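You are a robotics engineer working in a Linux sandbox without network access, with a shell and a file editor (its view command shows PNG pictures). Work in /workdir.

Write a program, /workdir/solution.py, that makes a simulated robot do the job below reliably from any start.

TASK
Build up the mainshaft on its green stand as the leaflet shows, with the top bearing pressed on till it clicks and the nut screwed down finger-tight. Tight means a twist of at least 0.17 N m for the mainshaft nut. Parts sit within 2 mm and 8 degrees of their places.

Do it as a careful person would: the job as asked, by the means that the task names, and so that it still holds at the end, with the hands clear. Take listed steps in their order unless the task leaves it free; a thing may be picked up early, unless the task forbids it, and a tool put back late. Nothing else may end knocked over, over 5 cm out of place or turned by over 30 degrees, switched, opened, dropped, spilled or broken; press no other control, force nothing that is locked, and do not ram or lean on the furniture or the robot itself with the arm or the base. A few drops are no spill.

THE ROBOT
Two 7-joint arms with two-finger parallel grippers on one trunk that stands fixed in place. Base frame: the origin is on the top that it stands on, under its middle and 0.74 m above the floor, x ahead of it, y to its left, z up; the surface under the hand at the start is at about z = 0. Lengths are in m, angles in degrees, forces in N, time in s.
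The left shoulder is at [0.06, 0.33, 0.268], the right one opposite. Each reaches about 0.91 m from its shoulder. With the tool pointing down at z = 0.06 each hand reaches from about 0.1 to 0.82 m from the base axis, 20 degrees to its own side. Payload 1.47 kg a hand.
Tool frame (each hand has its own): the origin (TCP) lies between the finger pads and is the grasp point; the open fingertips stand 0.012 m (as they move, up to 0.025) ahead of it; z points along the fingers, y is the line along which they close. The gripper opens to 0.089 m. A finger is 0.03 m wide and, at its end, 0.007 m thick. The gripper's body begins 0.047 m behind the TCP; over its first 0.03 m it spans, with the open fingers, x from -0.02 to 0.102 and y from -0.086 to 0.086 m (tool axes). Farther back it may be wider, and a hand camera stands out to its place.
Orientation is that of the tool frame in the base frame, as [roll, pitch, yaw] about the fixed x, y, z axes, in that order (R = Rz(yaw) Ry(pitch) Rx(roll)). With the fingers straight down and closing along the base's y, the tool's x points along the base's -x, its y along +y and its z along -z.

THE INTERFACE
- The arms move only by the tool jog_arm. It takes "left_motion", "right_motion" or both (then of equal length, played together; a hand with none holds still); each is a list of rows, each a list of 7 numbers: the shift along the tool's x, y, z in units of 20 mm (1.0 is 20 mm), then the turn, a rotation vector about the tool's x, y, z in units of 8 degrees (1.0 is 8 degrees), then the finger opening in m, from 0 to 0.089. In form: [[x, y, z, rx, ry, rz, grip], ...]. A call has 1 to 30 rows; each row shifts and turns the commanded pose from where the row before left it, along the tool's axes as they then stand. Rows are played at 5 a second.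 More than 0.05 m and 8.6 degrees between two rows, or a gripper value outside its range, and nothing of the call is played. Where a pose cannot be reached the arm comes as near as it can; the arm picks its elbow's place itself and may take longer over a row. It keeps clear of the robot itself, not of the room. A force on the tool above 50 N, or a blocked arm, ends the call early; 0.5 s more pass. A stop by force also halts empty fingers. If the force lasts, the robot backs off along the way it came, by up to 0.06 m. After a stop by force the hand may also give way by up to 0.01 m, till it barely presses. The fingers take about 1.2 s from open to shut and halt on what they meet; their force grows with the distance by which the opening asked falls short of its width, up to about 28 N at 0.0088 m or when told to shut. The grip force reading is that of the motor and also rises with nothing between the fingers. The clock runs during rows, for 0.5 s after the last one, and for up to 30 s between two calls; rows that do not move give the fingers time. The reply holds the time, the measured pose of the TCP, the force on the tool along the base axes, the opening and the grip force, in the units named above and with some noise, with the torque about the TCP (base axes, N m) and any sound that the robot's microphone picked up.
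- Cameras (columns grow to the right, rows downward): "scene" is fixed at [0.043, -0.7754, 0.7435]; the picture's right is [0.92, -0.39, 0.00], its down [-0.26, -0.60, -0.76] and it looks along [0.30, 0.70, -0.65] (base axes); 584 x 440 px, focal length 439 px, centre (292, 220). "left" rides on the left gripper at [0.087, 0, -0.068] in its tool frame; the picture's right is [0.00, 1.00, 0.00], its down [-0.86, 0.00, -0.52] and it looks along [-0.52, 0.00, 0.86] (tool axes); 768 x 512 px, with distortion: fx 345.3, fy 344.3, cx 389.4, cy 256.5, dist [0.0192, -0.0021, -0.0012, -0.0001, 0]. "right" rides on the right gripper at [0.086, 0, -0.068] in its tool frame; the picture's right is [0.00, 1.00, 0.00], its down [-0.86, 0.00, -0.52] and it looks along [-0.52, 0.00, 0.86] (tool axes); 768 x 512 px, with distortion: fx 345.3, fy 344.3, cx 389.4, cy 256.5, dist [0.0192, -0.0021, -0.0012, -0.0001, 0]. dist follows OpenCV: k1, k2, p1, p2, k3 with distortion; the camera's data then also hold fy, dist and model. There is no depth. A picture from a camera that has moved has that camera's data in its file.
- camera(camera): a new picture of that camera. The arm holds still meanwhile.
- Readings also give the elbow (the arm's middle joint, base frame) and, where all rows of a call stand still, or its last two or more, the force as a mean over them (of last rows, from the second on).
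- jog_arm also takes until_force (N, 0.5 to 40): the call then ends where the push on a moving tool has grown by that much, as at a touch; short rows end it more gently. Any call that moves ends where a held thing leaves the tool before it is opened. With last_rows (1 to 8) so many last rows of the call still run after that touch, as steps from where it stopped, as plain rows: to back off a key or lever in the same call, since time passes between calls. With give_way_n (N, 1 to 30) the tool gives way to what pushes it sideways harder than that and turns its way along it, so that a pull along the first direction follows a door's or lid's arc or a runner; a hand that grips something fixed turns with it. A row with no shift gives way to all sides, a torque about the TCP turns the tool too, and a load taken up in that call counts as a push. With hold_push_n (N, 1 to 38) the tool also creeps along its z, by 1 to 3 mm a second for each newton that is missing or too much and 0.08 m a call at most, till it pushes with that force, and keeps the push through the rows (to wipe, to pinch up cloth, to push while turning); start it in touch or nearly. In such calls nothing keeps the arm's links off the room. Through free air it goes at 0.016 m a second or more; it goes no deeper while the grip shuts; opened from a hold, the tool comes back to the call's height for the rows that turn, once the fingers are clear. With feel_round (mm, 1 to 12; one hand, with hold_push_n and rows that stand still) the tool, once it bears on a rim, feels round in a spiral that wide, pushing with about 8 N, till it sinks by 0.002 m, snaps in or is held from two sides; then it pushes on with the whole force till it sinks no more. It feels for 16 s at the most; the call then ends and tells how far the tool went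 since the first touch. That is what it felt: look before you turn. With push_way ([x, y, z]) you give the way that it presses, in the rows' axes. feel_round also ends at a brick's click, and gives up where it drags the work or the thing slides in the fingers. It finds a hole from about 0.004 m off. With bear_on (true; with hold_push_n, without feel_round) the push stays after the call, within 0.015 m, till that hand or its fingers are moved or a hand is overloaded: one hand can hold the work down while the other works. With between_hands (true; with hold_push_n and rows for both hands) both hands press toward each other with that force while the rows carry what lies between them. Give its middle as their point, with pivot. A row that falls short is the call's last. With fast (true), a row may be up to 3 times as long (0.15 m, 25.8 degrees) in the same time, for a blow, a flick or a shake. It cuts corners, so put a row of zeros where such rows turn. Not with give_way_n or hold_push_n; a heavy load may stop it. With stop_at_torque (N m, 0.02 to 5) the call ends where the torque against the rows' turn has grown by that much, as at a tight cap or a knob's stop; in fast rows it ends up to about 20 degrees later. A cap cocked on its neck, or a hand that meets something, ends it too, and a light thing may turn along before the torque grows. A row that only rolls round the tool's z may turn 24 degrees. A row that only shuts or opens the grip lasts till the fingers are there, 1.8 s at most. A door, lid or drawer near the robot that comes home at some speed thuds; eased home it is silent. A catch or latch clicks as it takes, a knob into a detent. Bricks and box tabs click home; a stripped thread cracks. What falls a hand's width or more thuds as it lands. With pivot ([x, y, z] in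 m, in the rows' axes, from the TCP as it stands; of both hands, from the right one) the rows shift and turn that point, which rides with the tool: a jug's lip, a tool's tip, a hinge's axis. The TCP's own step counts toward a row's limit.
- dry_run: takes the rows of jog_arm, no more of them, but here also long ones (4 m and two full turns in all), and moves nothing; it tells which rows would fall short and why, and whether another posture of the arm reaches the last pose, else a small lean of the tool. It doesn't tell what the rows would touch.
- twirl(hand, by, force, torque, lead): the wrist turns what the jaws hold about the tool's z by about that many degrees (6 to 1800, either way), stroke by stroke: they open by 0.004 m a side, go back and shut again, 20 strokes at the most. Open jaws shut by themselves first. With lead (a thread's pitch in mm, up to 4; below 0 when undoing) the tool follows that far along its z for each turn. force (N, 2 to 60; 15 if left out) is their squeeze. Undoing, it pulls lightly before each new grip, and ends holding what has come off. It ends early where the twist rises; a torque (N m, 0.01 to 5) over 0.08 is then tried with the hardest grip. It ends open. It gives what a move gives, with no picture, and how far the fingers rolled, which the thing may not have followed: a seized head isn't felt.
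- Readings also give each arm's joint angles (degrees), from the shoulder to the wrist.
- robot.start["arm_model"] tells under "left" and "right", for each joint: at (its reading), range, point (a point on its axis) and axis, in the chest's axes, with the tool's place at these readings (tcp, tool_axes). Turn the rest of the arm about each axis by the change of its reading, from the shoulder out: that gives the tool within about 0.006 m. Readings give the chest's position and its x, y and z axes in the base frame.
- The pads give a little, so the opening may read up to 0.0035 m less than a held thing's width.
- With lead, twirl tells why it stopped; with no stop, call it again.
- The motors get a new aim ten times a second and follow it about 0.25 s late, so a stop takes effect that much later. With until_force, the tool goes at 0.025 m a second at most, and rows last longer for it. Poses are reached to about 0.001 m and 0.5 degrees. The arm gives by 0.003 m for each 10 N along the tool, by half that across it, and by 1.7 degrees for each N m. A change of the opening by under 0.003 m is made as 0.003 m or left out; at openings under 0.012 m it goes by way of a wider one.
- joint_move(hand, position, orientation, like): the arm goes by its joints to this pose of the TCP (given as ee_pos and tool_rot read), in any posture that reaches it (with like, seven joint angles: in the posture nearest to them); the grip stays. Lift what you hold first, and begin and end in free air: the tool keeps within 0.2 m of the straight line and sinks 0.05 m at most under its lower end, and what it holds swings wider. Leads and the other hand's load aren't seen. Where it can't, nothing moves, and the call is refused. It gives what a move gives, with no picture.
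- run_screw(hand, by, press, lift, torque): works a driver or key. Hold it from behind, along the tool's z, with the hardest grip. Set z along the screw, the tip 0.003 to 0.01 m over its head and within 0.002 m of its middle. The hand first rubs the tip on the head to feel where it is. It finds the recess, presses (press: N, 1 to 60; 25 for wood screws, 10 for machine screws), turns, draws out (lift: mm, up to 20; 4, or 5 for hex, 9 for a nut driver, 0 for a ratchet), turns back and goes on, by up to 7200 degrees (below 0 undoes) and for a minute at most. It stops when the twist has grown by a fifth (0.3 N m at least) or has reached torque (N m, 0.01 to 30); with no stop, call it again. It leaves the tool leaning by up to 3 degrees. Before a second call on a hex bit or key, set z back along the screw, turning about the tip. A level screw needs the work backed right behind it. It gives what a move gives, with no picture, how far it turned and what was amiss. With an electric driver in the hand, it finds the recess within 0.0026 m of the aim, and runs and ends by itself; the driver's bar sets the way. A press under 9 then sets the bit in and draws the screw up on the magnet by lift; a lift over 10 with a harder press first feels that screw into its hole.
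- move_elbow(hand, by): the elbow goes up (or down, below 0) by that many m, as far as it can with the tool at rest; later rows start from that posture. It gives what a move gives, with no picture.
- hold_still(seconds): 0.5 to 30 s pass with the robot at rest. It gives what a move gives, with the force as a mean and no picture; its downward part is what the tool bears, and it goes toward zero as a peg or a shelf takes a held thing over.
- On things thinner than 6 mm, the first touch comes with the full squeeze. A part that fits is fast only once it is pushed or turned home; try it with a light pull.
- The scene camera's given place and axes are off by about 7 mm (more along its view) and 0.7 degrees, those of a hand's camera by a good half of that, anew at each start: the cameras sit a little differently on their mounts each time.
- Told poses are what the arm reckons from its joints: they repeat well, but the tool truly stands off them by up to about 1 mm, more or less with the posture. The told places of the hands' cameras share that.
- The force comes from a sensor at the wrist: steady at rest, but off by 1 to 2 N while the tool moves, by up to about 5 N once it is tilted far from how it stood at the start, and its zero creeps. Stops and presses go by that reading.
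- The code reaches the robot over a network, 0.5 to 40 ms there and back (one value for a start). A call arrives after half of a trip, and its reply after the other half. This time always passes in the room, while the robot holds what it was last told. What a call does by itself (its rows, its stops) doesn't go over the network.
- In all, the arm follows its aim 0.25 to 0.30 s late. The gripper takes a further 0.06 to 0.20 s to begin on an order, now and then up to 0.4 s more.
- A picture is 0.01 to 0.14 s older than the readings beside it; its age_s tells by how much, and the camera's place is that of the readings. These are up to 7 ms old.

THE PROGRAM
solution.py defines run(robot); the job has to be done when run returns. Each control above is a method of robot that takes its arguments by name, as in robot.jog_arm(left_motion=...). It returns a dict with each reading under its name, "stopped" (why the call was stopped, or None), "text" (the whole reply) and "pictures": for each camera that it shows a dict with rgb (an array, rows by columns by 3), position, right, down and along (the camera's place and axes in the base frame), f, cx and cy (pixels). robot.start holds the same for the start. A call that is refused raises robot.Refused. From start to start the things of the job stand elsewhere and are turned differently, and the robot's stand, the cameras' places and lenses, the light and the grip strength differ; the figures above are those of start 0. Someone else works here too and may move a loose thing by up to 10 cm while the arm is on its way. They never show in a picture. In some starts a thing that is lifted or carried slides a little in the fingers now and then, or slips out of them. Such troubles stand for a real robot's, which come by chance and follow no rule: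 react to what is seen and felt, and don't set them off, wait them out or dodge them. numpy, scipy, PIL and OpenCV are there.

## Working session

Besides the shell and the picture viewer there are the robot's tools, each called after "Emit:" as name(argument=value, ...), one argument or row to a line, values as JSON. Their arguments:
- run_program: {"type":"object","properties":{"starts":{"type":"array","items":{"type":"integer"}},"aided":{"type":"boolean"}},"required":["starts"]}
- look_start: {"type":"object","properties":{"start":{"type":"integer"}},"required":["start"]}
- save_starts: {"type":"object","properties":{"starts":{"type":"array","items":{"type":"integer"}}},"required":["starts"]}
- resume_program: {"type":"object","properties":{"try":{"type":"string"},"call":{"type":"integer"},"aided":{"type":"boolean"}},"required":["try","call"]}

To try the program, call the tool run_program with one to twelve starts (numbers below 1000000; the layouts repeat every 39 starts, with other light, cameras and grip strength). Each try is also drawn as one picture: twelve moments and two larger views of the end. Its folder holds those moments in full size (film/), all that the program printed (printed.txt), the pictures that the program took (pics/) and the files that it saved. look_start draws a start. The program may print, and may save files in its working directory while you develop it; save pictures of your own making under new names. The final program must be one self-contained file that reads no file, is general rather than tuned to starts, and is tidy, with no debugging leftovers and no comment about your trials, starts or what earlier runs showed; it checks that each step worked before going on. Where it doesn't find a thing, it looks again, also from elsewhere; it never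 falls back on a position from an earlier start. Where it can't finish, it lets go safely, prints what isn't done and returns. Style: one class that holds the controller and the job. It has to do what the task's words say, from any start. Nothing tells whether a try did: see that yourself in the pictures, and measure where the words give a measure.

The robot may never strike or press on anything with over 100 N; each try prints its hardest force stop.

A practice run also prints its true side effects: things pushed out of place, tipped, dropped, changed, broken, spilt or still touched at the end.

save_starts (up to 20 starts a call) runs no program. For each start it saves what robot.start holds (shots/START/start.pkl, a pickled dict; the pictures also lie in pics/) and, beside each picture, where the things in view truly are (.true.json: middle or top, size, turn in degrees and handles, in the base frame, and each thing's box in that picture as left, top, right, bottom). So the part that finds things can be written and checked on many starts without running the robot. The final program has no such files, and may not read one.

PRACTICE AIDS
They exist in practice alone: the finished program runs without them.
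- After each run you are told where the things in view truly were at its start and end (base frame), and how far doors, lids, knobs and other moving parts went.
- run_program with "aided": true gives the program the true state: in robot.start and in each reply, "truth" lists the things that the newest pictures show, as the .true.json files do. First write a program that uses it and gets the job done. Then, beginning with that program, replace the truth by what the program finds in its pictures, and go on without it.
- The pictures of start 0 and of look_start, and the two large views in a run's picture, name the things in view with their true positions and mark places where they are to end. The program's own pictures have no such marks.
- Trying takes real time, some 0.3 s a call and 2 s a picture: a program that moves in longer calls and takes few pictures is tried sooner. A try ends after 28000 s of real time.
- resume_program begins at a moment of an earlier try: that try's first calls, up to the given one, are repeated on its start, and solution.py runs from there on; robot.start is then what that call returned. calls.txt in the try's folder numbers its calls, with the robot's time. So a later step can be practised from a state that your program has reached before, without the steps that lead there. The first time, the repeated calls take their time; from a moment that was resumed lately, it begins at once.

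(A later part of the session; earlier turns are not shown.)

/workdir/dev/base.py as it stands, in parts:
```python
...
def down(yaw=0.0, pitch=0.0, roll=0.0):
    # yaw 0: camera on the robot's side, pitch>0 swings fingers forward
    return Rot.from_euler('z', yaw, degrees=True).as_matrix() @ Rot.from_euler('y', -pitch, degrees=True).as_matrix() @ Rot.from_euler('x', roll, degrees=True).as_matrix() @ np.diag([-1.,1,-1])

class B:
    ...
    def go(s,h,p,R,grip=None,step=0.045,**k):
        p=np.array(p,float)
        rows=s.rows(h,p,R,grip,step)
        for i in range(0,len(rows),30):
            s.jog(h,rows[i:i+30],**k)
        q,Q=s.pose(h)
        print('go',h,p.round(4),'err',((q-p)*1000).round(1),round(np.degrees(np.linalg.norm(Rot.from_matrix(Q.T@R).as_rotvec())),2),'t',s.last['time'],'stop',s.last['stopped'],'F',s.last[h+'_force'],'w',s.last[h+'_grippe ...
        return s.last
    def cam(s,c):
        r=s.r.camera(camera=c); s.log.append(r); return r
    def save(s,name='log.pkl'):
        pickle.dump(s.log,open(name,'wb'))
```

```bash
cd /workdir; ls -R runs/004_start0; cut -c1-400 runs/004_start0/printed.txt; cat runs/004_start0/calls.txt
```

```text
runs/004_start0:
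calls.txt
film
film.png
log.pkl
pics
printed.txt
solution.py

runs/004_start0/film:
00_0s.png
01_0s.png
02_6s.png
03_6s.png
04_6s.png
05_6s.png
06_12s.png
07_12s.png
08_12s.png
09_12s.png
10_15s.png
11_15s.png

runs/004_start0/pics:
000_left.json
000_left.png
000_right.json
000_right.png
000_scene.json
000_scene.png
003_right.json
003_right.png
006_right.json
006_right.png
008_right.json
008_right.png
010_right.json
010_right.png
012_right.json
012_right.png
015_right.json
015_right.png
018_right.json
018_right.png
020_right.json
020_right.png
/workdir/runs/004_start0 ['.link', 'solution.py', 'printed.txt', 'pics'] True
dict_keys(['stopped', 'text', 'time', 'left_ee_pos', 'left_tool_rot', 'left_force', 'left_torque', 'left_gripper_width', 'left_grasp_force', 'left_joint angles', 'left_elbow', 'right_ee_pos', 'right_tool_rot', 'right_force', 'right_torque', 'right_gripper_width', 'right_grasp_force', 'right_joint angles', 'right_elbow', 'chest position', 'chest axes', 'truth', 'pictures', 'arm_model'])
[{'name': 'copper thrust ring', 'centre': [0.252, -0.112, 0.019], 'size': [0.042, 0.042, 0.004], 'yaw': -89.0, 'tilt': 0, 'foot_top_z': [0.017, 0.021]}, {'name': 'needle bearing', 'centre': [0.191, 0.269, 0.017], 'size': [0.031, 0.031, 0.026], 'yaw': 4.0, 'tilt': 20, 'foot_top_z': [-0.001, 0.035]}, {'name': 'red-ringed gear', 'centre': [0.428, 0.178, 0.022], 'size': [0.057, 0.057, 0.026], 'yaw': -
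['Refused', 'start']
go left [0.3  0.35 0.4 ] err [-0.4  0.1 -0.5] 0.22 t 1.6 stop None F [-0.1, 0.2, -0.2] w 0.0888 [45.7, -51.7, -24.6, 123.1, -19.6, 104.9, -155.4]
time: 1.6
left_ee_pos: [0.2996, 0.3501, 0.3995]
left_tool_rot: [-179.8, 0.1, 180.0]
left_force: [-0.1, 0.2, -0.2]
left_torque: [-0.03, -0.02, 0.0]
left_gripper_width: 0.0888
left_grasp_force: 0.1
left_joint angles: [45.7, -51.7, -24.6, 123.1, -19.6, 104.9, -155.4]
left_elbow: [-0.0641, 0.4889, 0.4871]
right_ee_pos: [0.3793, -0.0961, 0.4896]
right_tool_rot: [180.0, 0.0, 180.0]
right_force: [0.0, 0.2, 0.0]
right_torque: [-0.03, 0.0, 0.0]
right_gripper_width: 0.0888
right_grasp_force: 0.1
right_joint angles: [34.6, -7.6, 1.4, 81.2, 0.2, 106.4, -144.0]
right_elbow: [0.07, -0.3211, 0.565]
left joints allow a turn about the tool's z of: [90.0, -360.0]
chest position: [0.0001, -0.0001, 0.2679]
chest axes: [[1.0, 0.0001, 0.0], [-0.0001, 1.0, 0.0], [0.0, 0.0, 1.0]]
dict_keys(['stopped', 'text', 'time', 'left_ee_pos', 'left_tool_rot', 'left_force', 'left_torque', 'left_gripper_width', 'left_grasp_force', 'left_joint angles', 'left_elbow', 'right_ee_pos', 'right_tool_rot', 'right_force', 'right_torque', 'right_gripper_width', 'right_grasp_force', 'right_joint angles', 'right_elbow', "left joints allow a turn about the tool's z of", 'chest position', 'chest axe
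go right [0.52 0.12 0.3 ] err [ 0.  -0.3  1.4] 0.0 t 4.5 stop None F [-0.1, -0.2, 0.1] w 0.0888 [41.2, 39.7, 6.4, 48.6, -4.1, 91.8, -134.0]
go right [0.47 0.12 0.2 ] err [-0.3  0.2 -1.1] 0.0 t 6.5 stop None F [-0.1, -0.1, 0.1] w 0.0888 [41.4, 28.7, 8.2, 83.2, -4.2, 68.4, -129.8]
go right [0.52 0.   0.3 ] err [ 0.6  0.2 -0.3] 0.17 t 7.9 stop None F [-0.1, 0.0, -0.3] w 0.0888 [33.1, 17.9, 3.1, 82.2, -0.8, 79.9, -143.9]
go right [0.47 0.   0.2 ] err [-0.1 -0.6  0.5] 0.1 t 9.2 stop None F [-0.2, -0.4, -0.1] w 0.0888 [34.2, 12.1, 5.0, 106.7, -1.2, 61.3, -140.4]
go right [ 0.52 -0.12  0.3 ] err [-0.2 -0.1  0. ] 0.17 t 10.6 stop None F [0.1, -0.1, -0.2] w 0.0888 [24.8, 5.2, -0.3, 98.9, 0.1, 75.9, -155.6]
go right [ 0.47 -0.12  0.2 ] err [ 0.6 -0.2 -0.1] 0.54 t 11.8 stop None F [-0.2, 0.4, 0.1] w 0.0888 [25.8, 0.1, 1.4, 121.6, -0.5, 58.2, -152.1]
taken
dict_keys(['stopped', 'text', 'taken', 'truth', 'pictures'])
go right [0.4  0.   0.33] err [-0.8  0.3  0.9] 0.14 t 13.3 stop None F [-0.6, -0.6, 0.2] w 0.0888 [33.6, -1.2, 10.6, 101.4, 0.1, 79.7, -135.8]
go right [0.285 0.    0.33 ] err [-0.6 -0.6 -0.7] 0.1 t 14.5 stop None F [-0.8, -0.3, -0.5] w 0.0888 [41.3, -16.1, 12.4, 116.5, 3.4, 79.2, -127.4]
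[{'name': 'copper thrust ring', 'centre': [0.252, -0.112, 0.019], 'size': [0.042, 0.042, 0.004], 'yaw': -89.0, 'tilt': 0, 'foot_top_z': [0.017, 0.021]}, {'name': 'needle bearing', 'centre': [0.191, 0.269, 0.017], 'size': [0.031, 0.031, 0.026], 'yaw': 4.0, 'tilt': 20, 'foot_top_z': [-0.001, 0.035]}, {'name': 'red-ringed gear', 'centre': [0.428, 0.178, 0.022], 'size': [0.057, 0.057, 0.026], 'yaw': -
go right [0.285 0.    0.26 ] err [0.9 0.5 1.1] 0.14 t 15.5 stop None F [-0.3, -0.1, -0.3] w 0.0888 [41.5, -14.8, 12.9, 126.5, 3.6, 68.1, -127.5]
[{'name': 'copper thrust ring', 'centre': [0.252, -0.112, 0.019], 'size': [0.042, 0.042, 0.004], 'yaw': -89.0, 'tilt': 0, 'foot_top_z': [0.017, 0.021]}, {'name': 'needle bearing', 'centre': [0.191, 0.269, 0.017], 'size': [0.031, 0.031, 0.026], 'yaw': 4.0, 'tilt': 20, 'foot_top_z': [-0.001, 0.035]}, {'name': 'red-ringed gear', 'centre': [0.428, 0.178, 0.022], 'size': [0.057, 0.057, 0.026], 'yaw': -
1 1.6 s jog_arm
2 4.5 s jog_arm
3 4.5 s camera
4 6.5 s jog_arm
5 6.5 s camera
6 7.9 s jog_arm
7 7.9 s camera
8 9.2 s jog_arm
9 9.2 s camera
10 10.6 s jog_arm
11 10.6 s camera
12 11.8 s jog_arm
13 11.8 s camera
14 13.3 s jog_arm
15 14.5 s jog_arm
16 14.5 s camera
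17 15.5 s jog_arm
18 15.5 s camera
```

View /workdir/runs/004_start0/film.png

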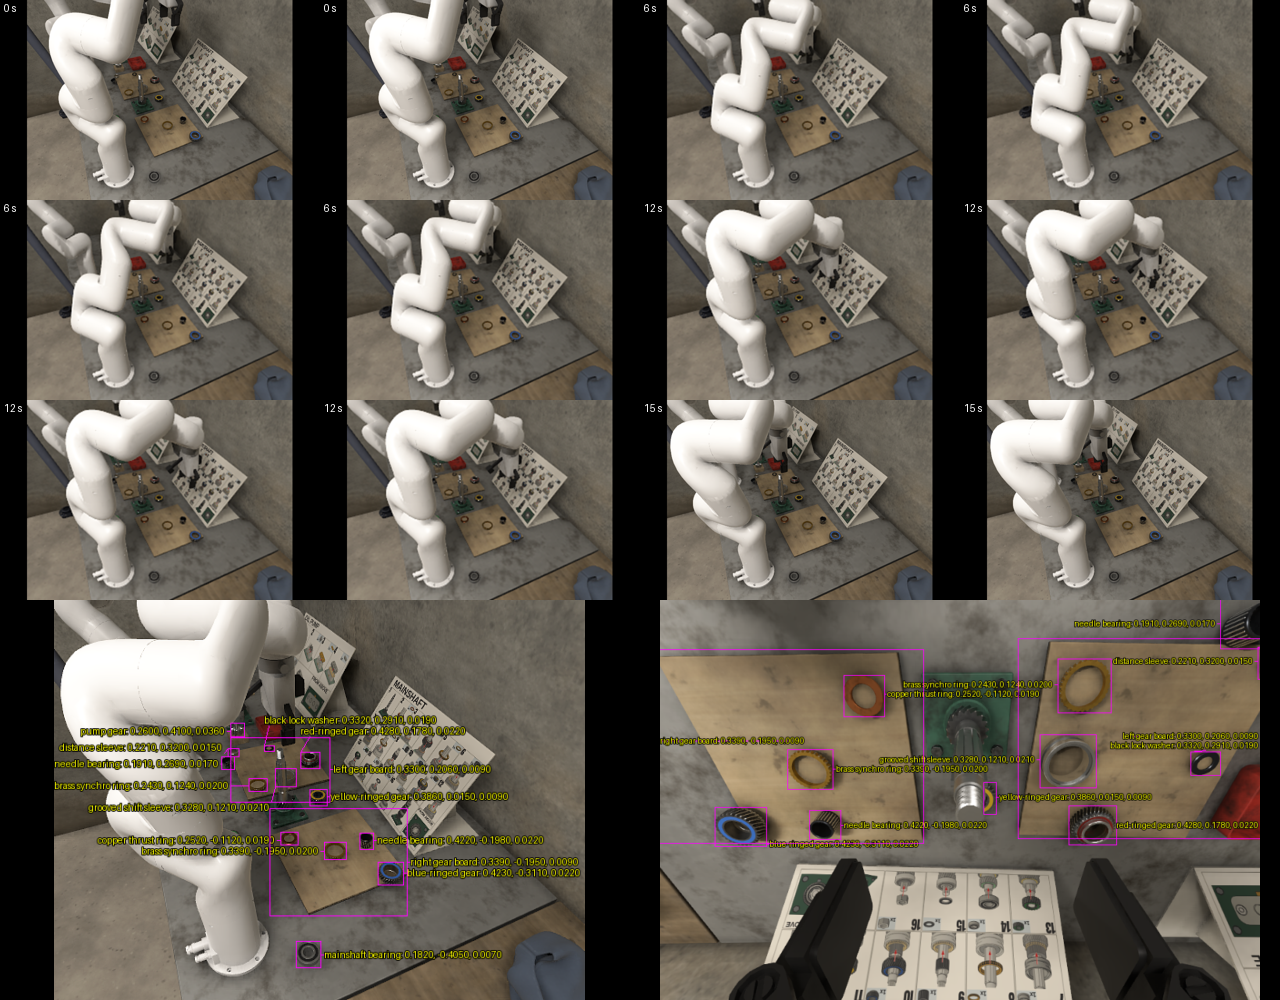

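```bash
cd /workdir; python3 -c "
from PIL import Image
ims=[Image.open(f'runs/004_start0/pics/{s}_right.png').rotate(180) for s in ['003','006','008','010','012','015']]
W,H=ims[0].size
m=Image.new('RGB',(W*2,H*3))
for i,im in enumerate(ims): m.paste(im,((i%2)*W,(i//2)*H))
m.save('m.png')
"
```

```text
(no output)
```

View /workdir/m.png

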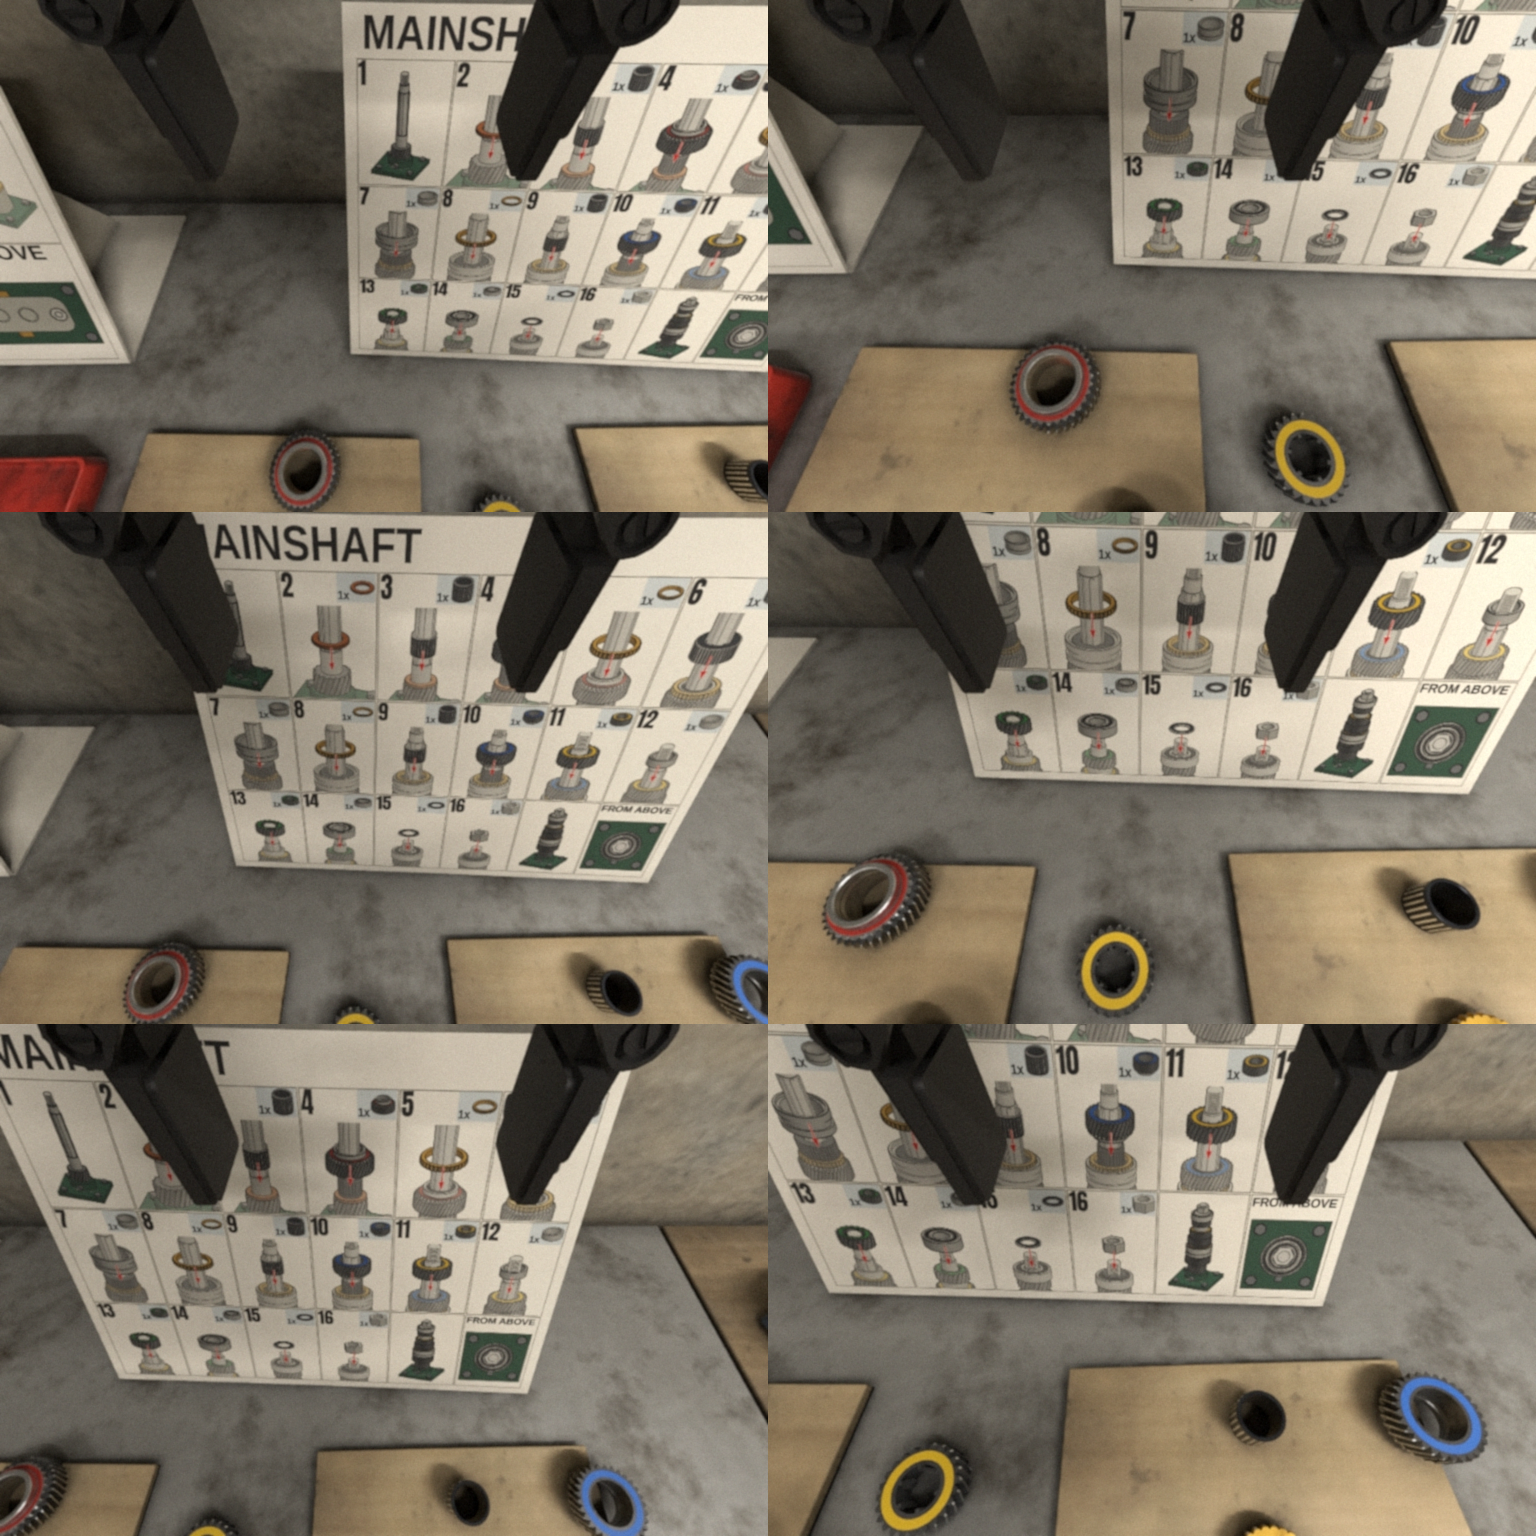

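```bash
cd /workdir; cat > dev/e2.py <<'E'
def aim(b,h,target,dist,yaw,elev_from_vertical):
    # put the camera at dist from the target, looking at it
    R=down(yaw,elev_from_vertical-31.2)
    along=R@np.array([-0.518,0,0.855])
    c=np.array(target)-dist*along
    return c-R@np.array([0.087,0,-0.068]),R
def run(robot):
    b=B(robot)
    T={}
    for t in robot.start['truth']: T.setdefault(t['name'],[]).append(t)
    sy=-0.1; sx=0.285
    b.go('right',[0.3,-0.45,0.4],down())
    h='left'
    p,R=aim(b,h,[sx,sy,0.12],0.22,-60,60)
    b.go(h,p+[0,0,0.15],R); b.go(h,p,R); b.cam(h)
    p,R=aim(b,h,[sx,sy,0.16],0.17,-60,75)
    b.go(h,p,R); b.cam(h)
    p,R=aim(b,h,[sx,sy,0.17],0.17,-90,75)
    b.go(h,p,R); b.cam(h)
    p,R=aim(b,h,[sx,sy,0.08],0.17,-90,70)
    b.go(h,p,R); b.cam(h)
    b.go(h,p+[0,0,0.2],R)
    b.go(h,[sx,sy,0.3],down(-45))
    b.go(h,[sx,sy,0.235],down(-45)); b.cam(h)
    b.go(h,[sx+0.06,sy-0.06,0.235],down(-45)); b.cam(h)
    b.go(h,[sx+0.05,sy,0.3],down(0))
    for y in (0.02,-0.08,-0.17):
        for x,z in ((0.53,0.23),(0.49,0.12)):
            b.go(h,[x,y,z],down(-10,15)); b.cam(h)
    b.go(h,[0.4,0.1,0.3],down(0))
    b.save()
E
cat dev/base.py dev/e2.py > solution.py; python3 - <<'E'
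import json
for s in [8]:
    T={}
    for c in ['scene','left','right']:
        for t in json.load(open(f'shots/{s}/pics/000_{c}.true.json'))['things']:
            T[(t['name'],tuple(t['centre']))]=t
    print('start',s,len(T))
    for k,t in sorted(T.items()):
        print('   ',t['name'],t['centre'],t['yaw'],t['tilt'],t['foot_top_z'])
E
```

```text
start 8 16
    black lock washer [0.325, 0.19, 0.019] 53.0 0 [0.017, 0.02]
    blue-ringed gear [0.412, -0.402, 0.022] 105.0 0 [0.009, 0.034]
    brass synchro ring [0.24, 0.02, 0.02] -57.0 0 [0.017, 0.023]
    brass synchro ring [0.341, -0.315, 0.02] -22.0 0 [0.017, 0.023]
    copper thrust ring [0.253, -0.233, 0.019] -88.0 0 [0.017, 0.021]
    distance sleeve [0.389, 0.196, 0.015] -141.0 0 [0.009, 0.021]
    green-ringed gear [0.167, -0.133, 0.008] -54.0 0 [0.0, 0.015]
    grooved shift sleeve [0.296, 0.115, 0.021] -89.0 0 [0.009, 0.033]
    left gear board [0.325, 0.105, 0.009] -90.0 0 [0.0, 0.017]
    mainshaft bearing [0.443, -0.324, 0.016] 83.0 0 [0.009, 0.023]
    mainshaft nut [0.139, -0.029, 0.007] 7.0 0 [0.0, 0.013]
    needle bearing [0.102, 0.096, 0.013] 144.0 0 [0.0, 0.026]
    needle bearing [0.39, -0.141, 0.013] -146.0 0 [0.0, 0.026]
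    red-ringed gear [0.186, 0.214, 0.019] 163.0 14 [-0.002, 0.04]
    synchro hub [0.154, -0.427, 0.009] 129.0 0 [0.0, 0.018]
    yellow-ringed gear [0.422, -0.066, 0.009] 42.0 0 [0.0, 0.017]
```

Emit:
run_program(
  starts=[8],
  aided=true,
)

```text
start 8: the program ran to its end; ended at 27 s after 30 calls; force stops 0; side effects: none; picture: runs/005_start8/film.png
truly, at the start (base frame, m): copper thrust ring middle [0.253, -0.233, 0.019], turned -88.0 degrees; needle bearing middle [0.102, 0.096, 0.013], turned 144.0 degrees; red-ringed gear middle [0.186, 0.214, 0.019], turned 163.0 degrees; brass synchro ring middle [0.24, 0.02, 0.02], turned -57.0 degrees; synchro hub middle [0.154, -0.427, 0.009], turned 129.0 degrees; grooved shift sleeve middle [0.296, 0.115, 0.021], turned -89.0 degrees; brass synchro ring middle [0.341, -0.315, 0.02], turned -22.0 degrees; needle bearing middle [0.39, -0.141, 0.013], turned -146.0 degrees; blue-ringed gear middle [0.412, -0.402, 0.022], turned 105.0 degrees; yellow-ringed gear middle [0.422, -0.066, 0.009], turned 42.0 degrees; distance sleeve middle [0.389, 0.196, 0.015], turned -141.0 degrees; green-ringed gear middle [0.167, -0.133, 0.008], turned -54.0 degrees; black lock washer middle [0.325, 0.19, 0.019], turned 53.0 degrees; mainshaft bearing middle [0.443, -0.324, 0.016], turned 83.0 degrees; mainshaft nut middle [0.139, -0.029, 0.007], turned 7.0 degrees; left gear board middle [0.325, 0.105, 0.009], turned -90.0 degrees
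truly, at the end (base frame, m): copper thrust ring middle [0.253, -0.233, 0.019], turned -88.0 degrees; needle bearing middle [0.102, 0.096, 0.013], turned 144.0 degrees; red-ringed gear middle [0.186, 0.214, 0.019], turned 163.0 degrees; brass synchro ring middle [0.24, 0.02, 0.02], turned -57.0 degrees; synchro hub middle [0.154, -0.427, 0.009], turned 129.0 degrees; grooved shift sleeve middle [0.296, 0.115, 0.021], turned -89.0 degrees; brass synchro ring middle [0.341, -0.315, 0.02], turned -22.0 degrees; needle bearing middle [0.39, -0.141, 0.013], turned -146.0 degrees; blue-ringed gear middle [0.412, -0.402, 0.022], turned 105.0 degrees; yellow-ringed gear middle [0.422, -0.066, 0.009], turned 42.0 degrees; distance sleeve middle [0.389, 0.196, 0.015], turned -141.0 degrees; green-ringed gear middle [0.167, -0.133, 0.008], turned -54.0 degrees; black lock washer middle [0.325, 0.19, 0.019], turned 53.0 degrees; mainshaft bearing middle [0.443, -0.324, 0.016], turned 83.0 degrees; mainshaft nut middle [0.139, -0.029, 0.007], turned 7.0 degrees; left gear board middle [0.325, 0.105, 0.009], turned -90.0 degrees
0.38 t 4.8 stop None F [0.0, -0.1, 0.3] w 0.0887 [65.8, -36.7, -1.7, 138.3, -3.9, 49.7, -174.4]
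go left [ 0.2443 -0.0294  0.2123] err [-0.4  0.9  0.6] 0.45 t 6.1 stop None F [0.2, 0.1, -0.1] w 0.0887 [73.3, -29.4, -11.5, 157.8, -17.0, 23.2, -163.8]
go left [ 0.2578 -0.053   0.2151] err [ 0.3 -0.5  0.2] 0.3 t 7.1 stop None F [0.0, -0.5, 0.6] w 0.0887 [58.9, -23.6, -2.2, 163.4, -27.5, -3.9, -155.5]
go left [ 0.285  -0.0457  0.2251] err [-0.9 -0.4 -0.6] 0.35 t 8.7 stop None F [-0.4, -0.2, 0.2] w 0.0887 [121.1, -62.2, -74.4, 151.4, -66.8, 28.8, -175.2]
go left [ 0.285  -0.0507  0.1396] err [1.4 1.2 0.1] 0.25 t 9.8 stop None F [-0.1, -0.1, 0.4] w 0.0887 [130.9, -52.2, -91.0, 149.8, -78.3, 19.2, -168.3]
go left [ 0.285  -0.0507  0.3396] err [-0.8 -0.1  0.5] 0.33 t 11.5 stop None F [0.2, 0.1, 0.1] w 0.0887 [128.6, -67.0, -55.8, 136.6, -52.6, 55.2, -175.1]
go left [ 0.285 -0.1    0.3  ] err [ 0.8 -0.6 -0.2] 0.3 t 13.7 stop None F [0.4, 0.1, 0.3] w 0.0887 [163.2, -24.6, -86.6, 102.3, -25.3, 80.5, -143.5]
go left [ 0.285 -0.1    0.235] err [-0.9  0.1 -0.6] 0.36 t 14.7 stop None F [-0.4, -0.1, -0.2] w 0.0887 [164.7, -27.1, -90.8, 111.0, -28.6, 71.3, -141.3]
go left [ 0.345 -0.16   0.235] err [-28.8  29.9   0.3] 0.3 t 15.9 stop None F [-0.4, 0.3, 0.1] w 0.0887 [175.3, -45.6, -90.8, 99.8, -46.1, 82.4, -133.1]
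go left [ 0.335 -0.1    0.3  ] err [-0.3 -0.3 -0.3] 0.22 t 17.7 stop None F [-0.1, 0.6, -0.3] w 0.0887 [168.0, -34.0, -89.6, 96.1, -34.2, 85.0, -98.3]
go left [0.53 0.02 0.23] err [-0.2 -0.1  0.5] 0.42 t 19.4 stop None F [0.0, 0.0, 0.5] w 0.0887 [146.3, -41.3, -92.5, 106.4, -55.7, 68.2, -120.6]
go left [0.49 0.02 0.12] err [-0.1  0.2 -0.6] 0.22 t 20.8 stop None F [0.3, -0.1, 0.3] w 0.0887 [147.7, -43.5, -101.1, 120.6, -66.9, 55.3, -108.2]
go left [ 0.53 -0.08  0.23] err [ 0.3 -0.3  0.3] 0.25 t 22.3 stop None F [0.0, 0.2, 0.6] w 0.0887 [170.8, -45.8, -103.6, 89.9, -58.7, 73.4, -115.9]
go left [ 0.49 -0.08  0.12] err [ 0.5  0.8 -0.5] 0.22 t 23.5 stop None F [-0.3, 0.0, 0.0] w 0.0887 [169.7, -49.6, -108.6, 104.4, -67.8, 62.2, -104.1]
go left [ 0.53 -0.17  0.23] err [-21.5  49.1 -58.9] 0.2 t 24.5 stop None F [0.3, -0.6, 0.3] w 0.0887 [175.4, -67.6, -91.0, 89.1, -81.8, 85.5, -105.1]
go left [ 0.49 -0.17  0.12] err [18.7 48.3 49.3] 0.27 t 25.3 stop None F [-0.2, 0.1, 0.4] w 0.0887 [175.6, -67.6, -91.3, 89.2, -82.2, 85.3, -104.8]
go left [0.4 0.1 0.3] err [-0.1  0.8 -0.1] 0.67 t 27.3 stop None F [-0.3, 0.2, 0.4] w 0.0887 [133.9, -65.2, -59.1, 114.5, -53.8, 103.9, -99.8]
```

```bash
cd /workdir; cat > mont.py <<'E'
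import sys,glob
from PIL import Image, ImageDraw
def mont(files,cols=2,rot=True,out='m.png',scale=1.0,crop=None):
    ims=[]
    for f in files:
        im=Image.open(f).convert('RGB')
        if crop: im=im.crop(crop)
        if rot and 'scene' not in f and 'film' not in f: im=im.rotate(180)
        if scale!=1: im=im.resize((int(im.width*scale),int(im.height*scale)),Image.LANCZOS)
        ImageDraw.Draw(im).text((3,3),f.split('/')[-1],fill=(255,255,0))
        ims.append(im)
    W=max(i.width for i in ims);H=max(i.height for i in ims)
    m=Image.new('RGB',(W*cols,H*((len(ims)+cols-1)//cols)))
    for i,im in enumerate(ims): m.paste(im,((i%cols)*W,(i//cols)*H))
    m.save(out)
if __name__=='__main__':
    run=sys.argv[1]; a,b=int(sys.argv[2]),int(sys.argv[3])
    fs=sorted(f for f in glob.glob(glob.glob(f'runs/{run}*')[0]+'/pics/*.png') if '/000_' not in f)
    print(len(fs))
    mont(fs[a:b],cols=int(sys.argv[4]) if len(sys.argv)>4 else 2,scale=float(sys.argv[5]) if len(sys.argv)>5 else 1)
E
python3 mont.py 005 0 6
```

```text
12
```

View /workdir/m.png

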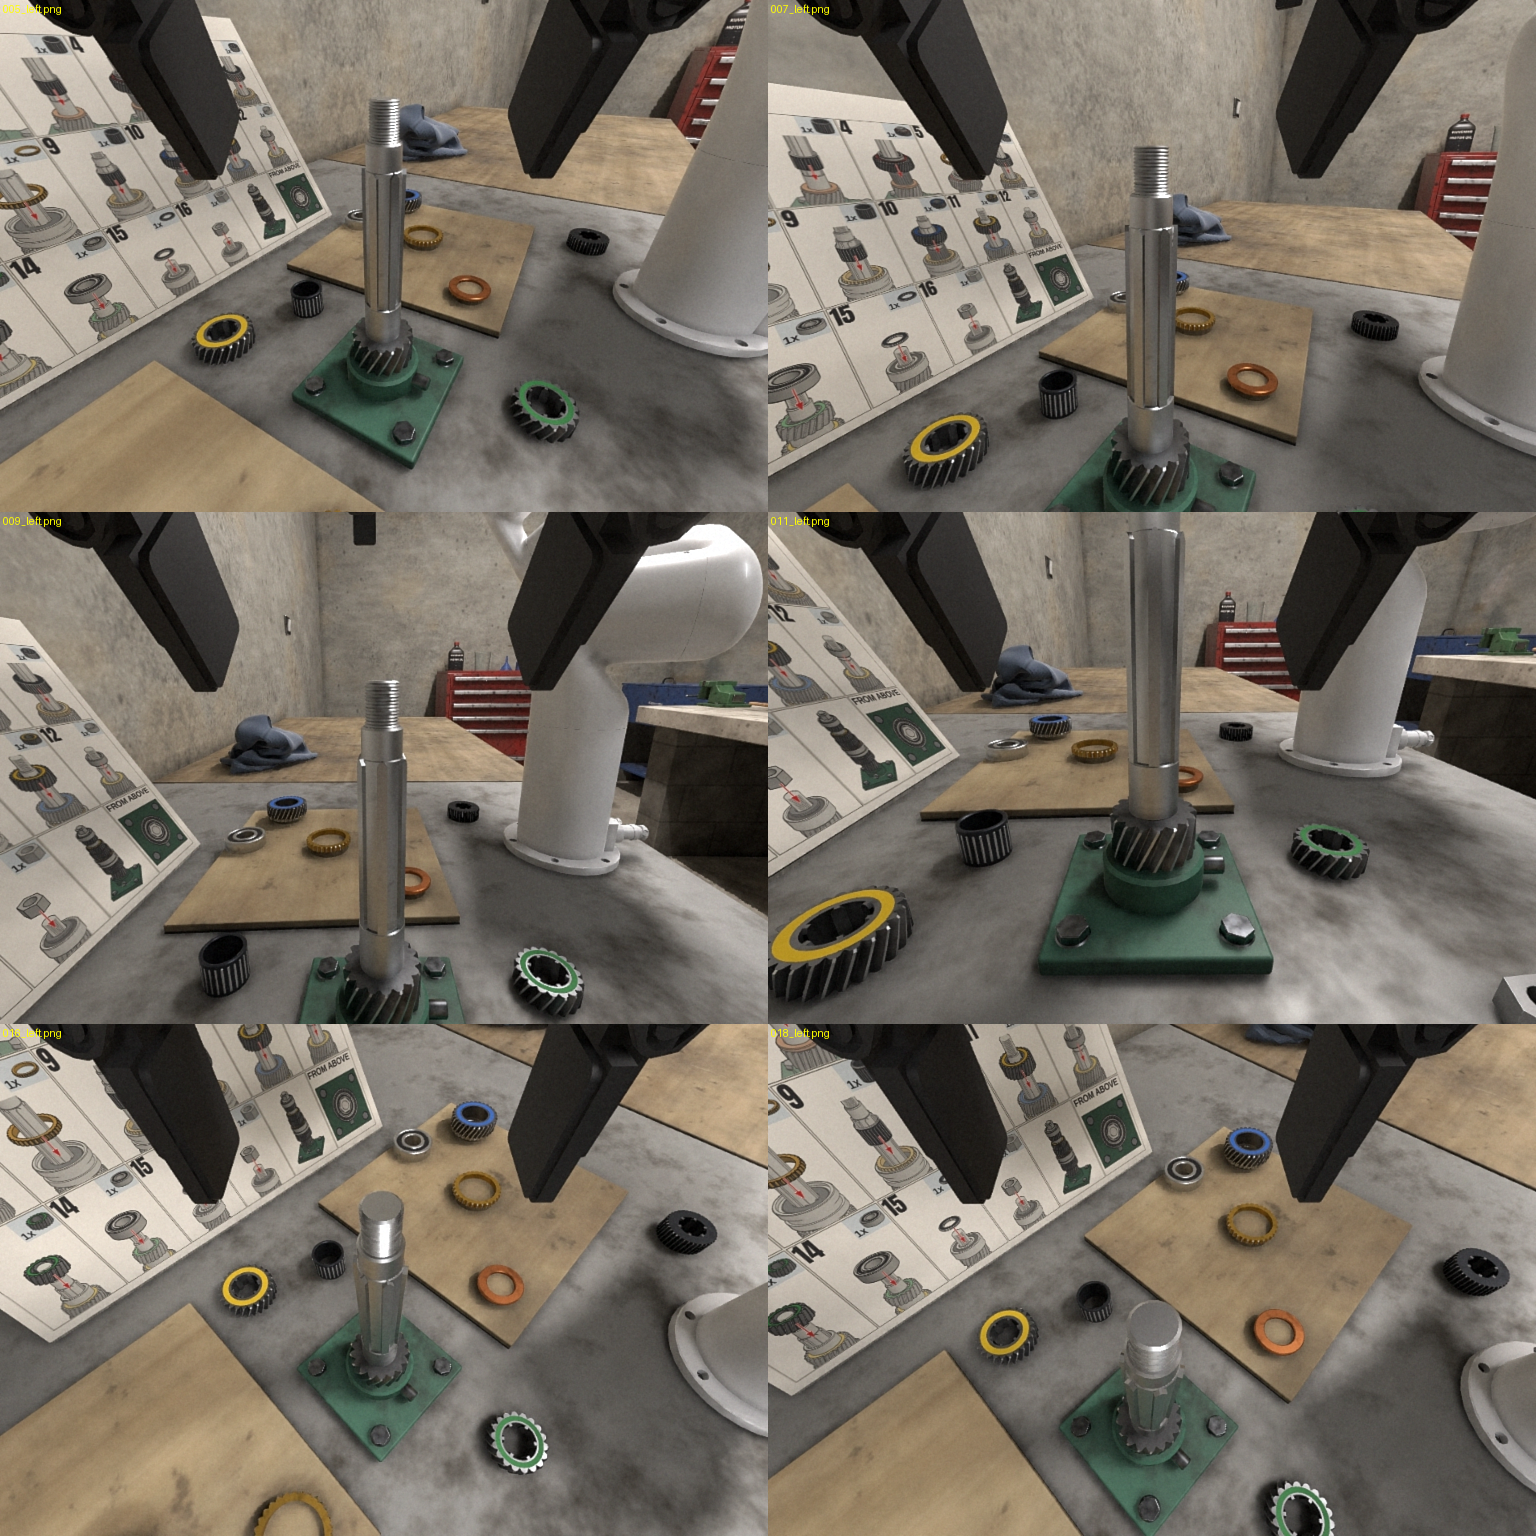

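```bash
cd /workdir; python3 -c "import torch" ; python3 -c "import sklearn"; python3 -c "import matplotlib"; python3 -c "import numba"; which gcc g++; free -g | head -2
cat > dev/cam.py <<'E'
import numpy as np, cv2, json
def load(f):
    d=json.load(open(f.replace('.png','.json'))); d['rgb']=cv2.imread(f)[...,::-1].copy(); return d
def Rc(p): return np.array([p['right'],p['down'],p['along']],float)
def K(p): return np.array([[p['f'],0,p['cx']],[0,p.get('fy',p['f']),p['cy']],[0,0,1.]])
def proj(p,X):
    X=np.asarray(X,float); c=(X.reshape(-1,3)-p['position'])@Rc(p).T
    return cv2.projectPoints(c,np.zeros(3),np.zeros(3),K(p),np.array(p.get('dist',np.zeros(5)),float))[0].reshape(X.shape[:-1]+(2,))
def ray(p,uv):
    n=cv2.undistortPoints(np.array(uv,float).reshape(-1,1,2),K(p),np.array(p.get('dist',np.zeros(5)),float)).reshape(-1,2)
    d=np.c_[n,np.ones(len(n))]@Rc(p); return d/np.linalg.norm(d,axis=1)[:,None]
def warp(p,o,u,v,n,m,res):
    a=(np.arange(n)-(n-1)/2)*res; b=(np.arange(m)-(m-1)/2)*res
    X=np.array(o)+a[None,:,None]*np.array(u)+b[:,None,None]*np.array(v)
    uv=proj(p,X).astype(np.float32)
    return cv2.remap(p['rgb'],uv[...,0],uv[...,1],cv2.INTER_CUBIC)
E
cat > t.py <<'E'
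import sys; sys.path.insert(0,'dev')
from cam import *
out=[]
for n in ['005','007','009','011']:
    p=load(f'runs/005_start8/pics/{n}_left.png')
    o=np.array([0.285,-0.1,0.12]); d=o-p['position']; d[2]=0; d/=np.linalg.norm(d)
    u=np.cross(d,[0,0,1]); im=warp(p,o,u,[0,0,-1],300,1200,0.0002)
    for z in range(0,240,10):
        r=int(599.5-(z/1000-0.12)/0.0002); cv2.line(im,(0,r),(25,r),(255,255,0)); cv2.putText(im,str(z),(28,r+4),0,0.4,(255,255,0))
    for x in range(-25,26,5):
        c=int(149.5+x/0.2); cv2.line(im,(c,0),(c,30 if x else 80),(255,255,0))
    out.append(im)
cv2.imwrite('m.png',np.hstack(out)[...,::-1])
E
python3 t.py; python3 -c "
from mont import *
import glob
fs=sorted(f for f in glob.glob('runs/005_start8/pics/*.png') if '/000_' not in f)
mont(fs[6:10],out='m2.png')"
```

```text
               total        used        free      shared  buff/cache   available
Mem:               3           0           3           0           0           3Traceback (most recent call last):
  File "<string>", line 1, in <module>
    import torch
ModuleNotFoundError: No module named 'torch'
Traceback (most recent call last):
  File "<string>", line 1, in <module>
    import sklearn
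ModuleNotFoundError: No module named 'sklearn'
Traceback (most recent call last):
  File "<string>", line 1, in <module>
    import matplotlib
ModuleNotFoundError: No module named 'matplotlib'
Traceback (most recent call last):
  File "<string>", line 1, in <module>
    import numba
ModuleNotFoundError: No module named 'numba'
which: no gcc in (/usr/local/sbin:/usr/local/bin:/usr/sbin:/usr/bin:/sbin:/bin)
which: no g++ in (/usr/local/sbin:/usr/local/bin:/usr/sbin:/usr/bin:/sbin:/bin)
```

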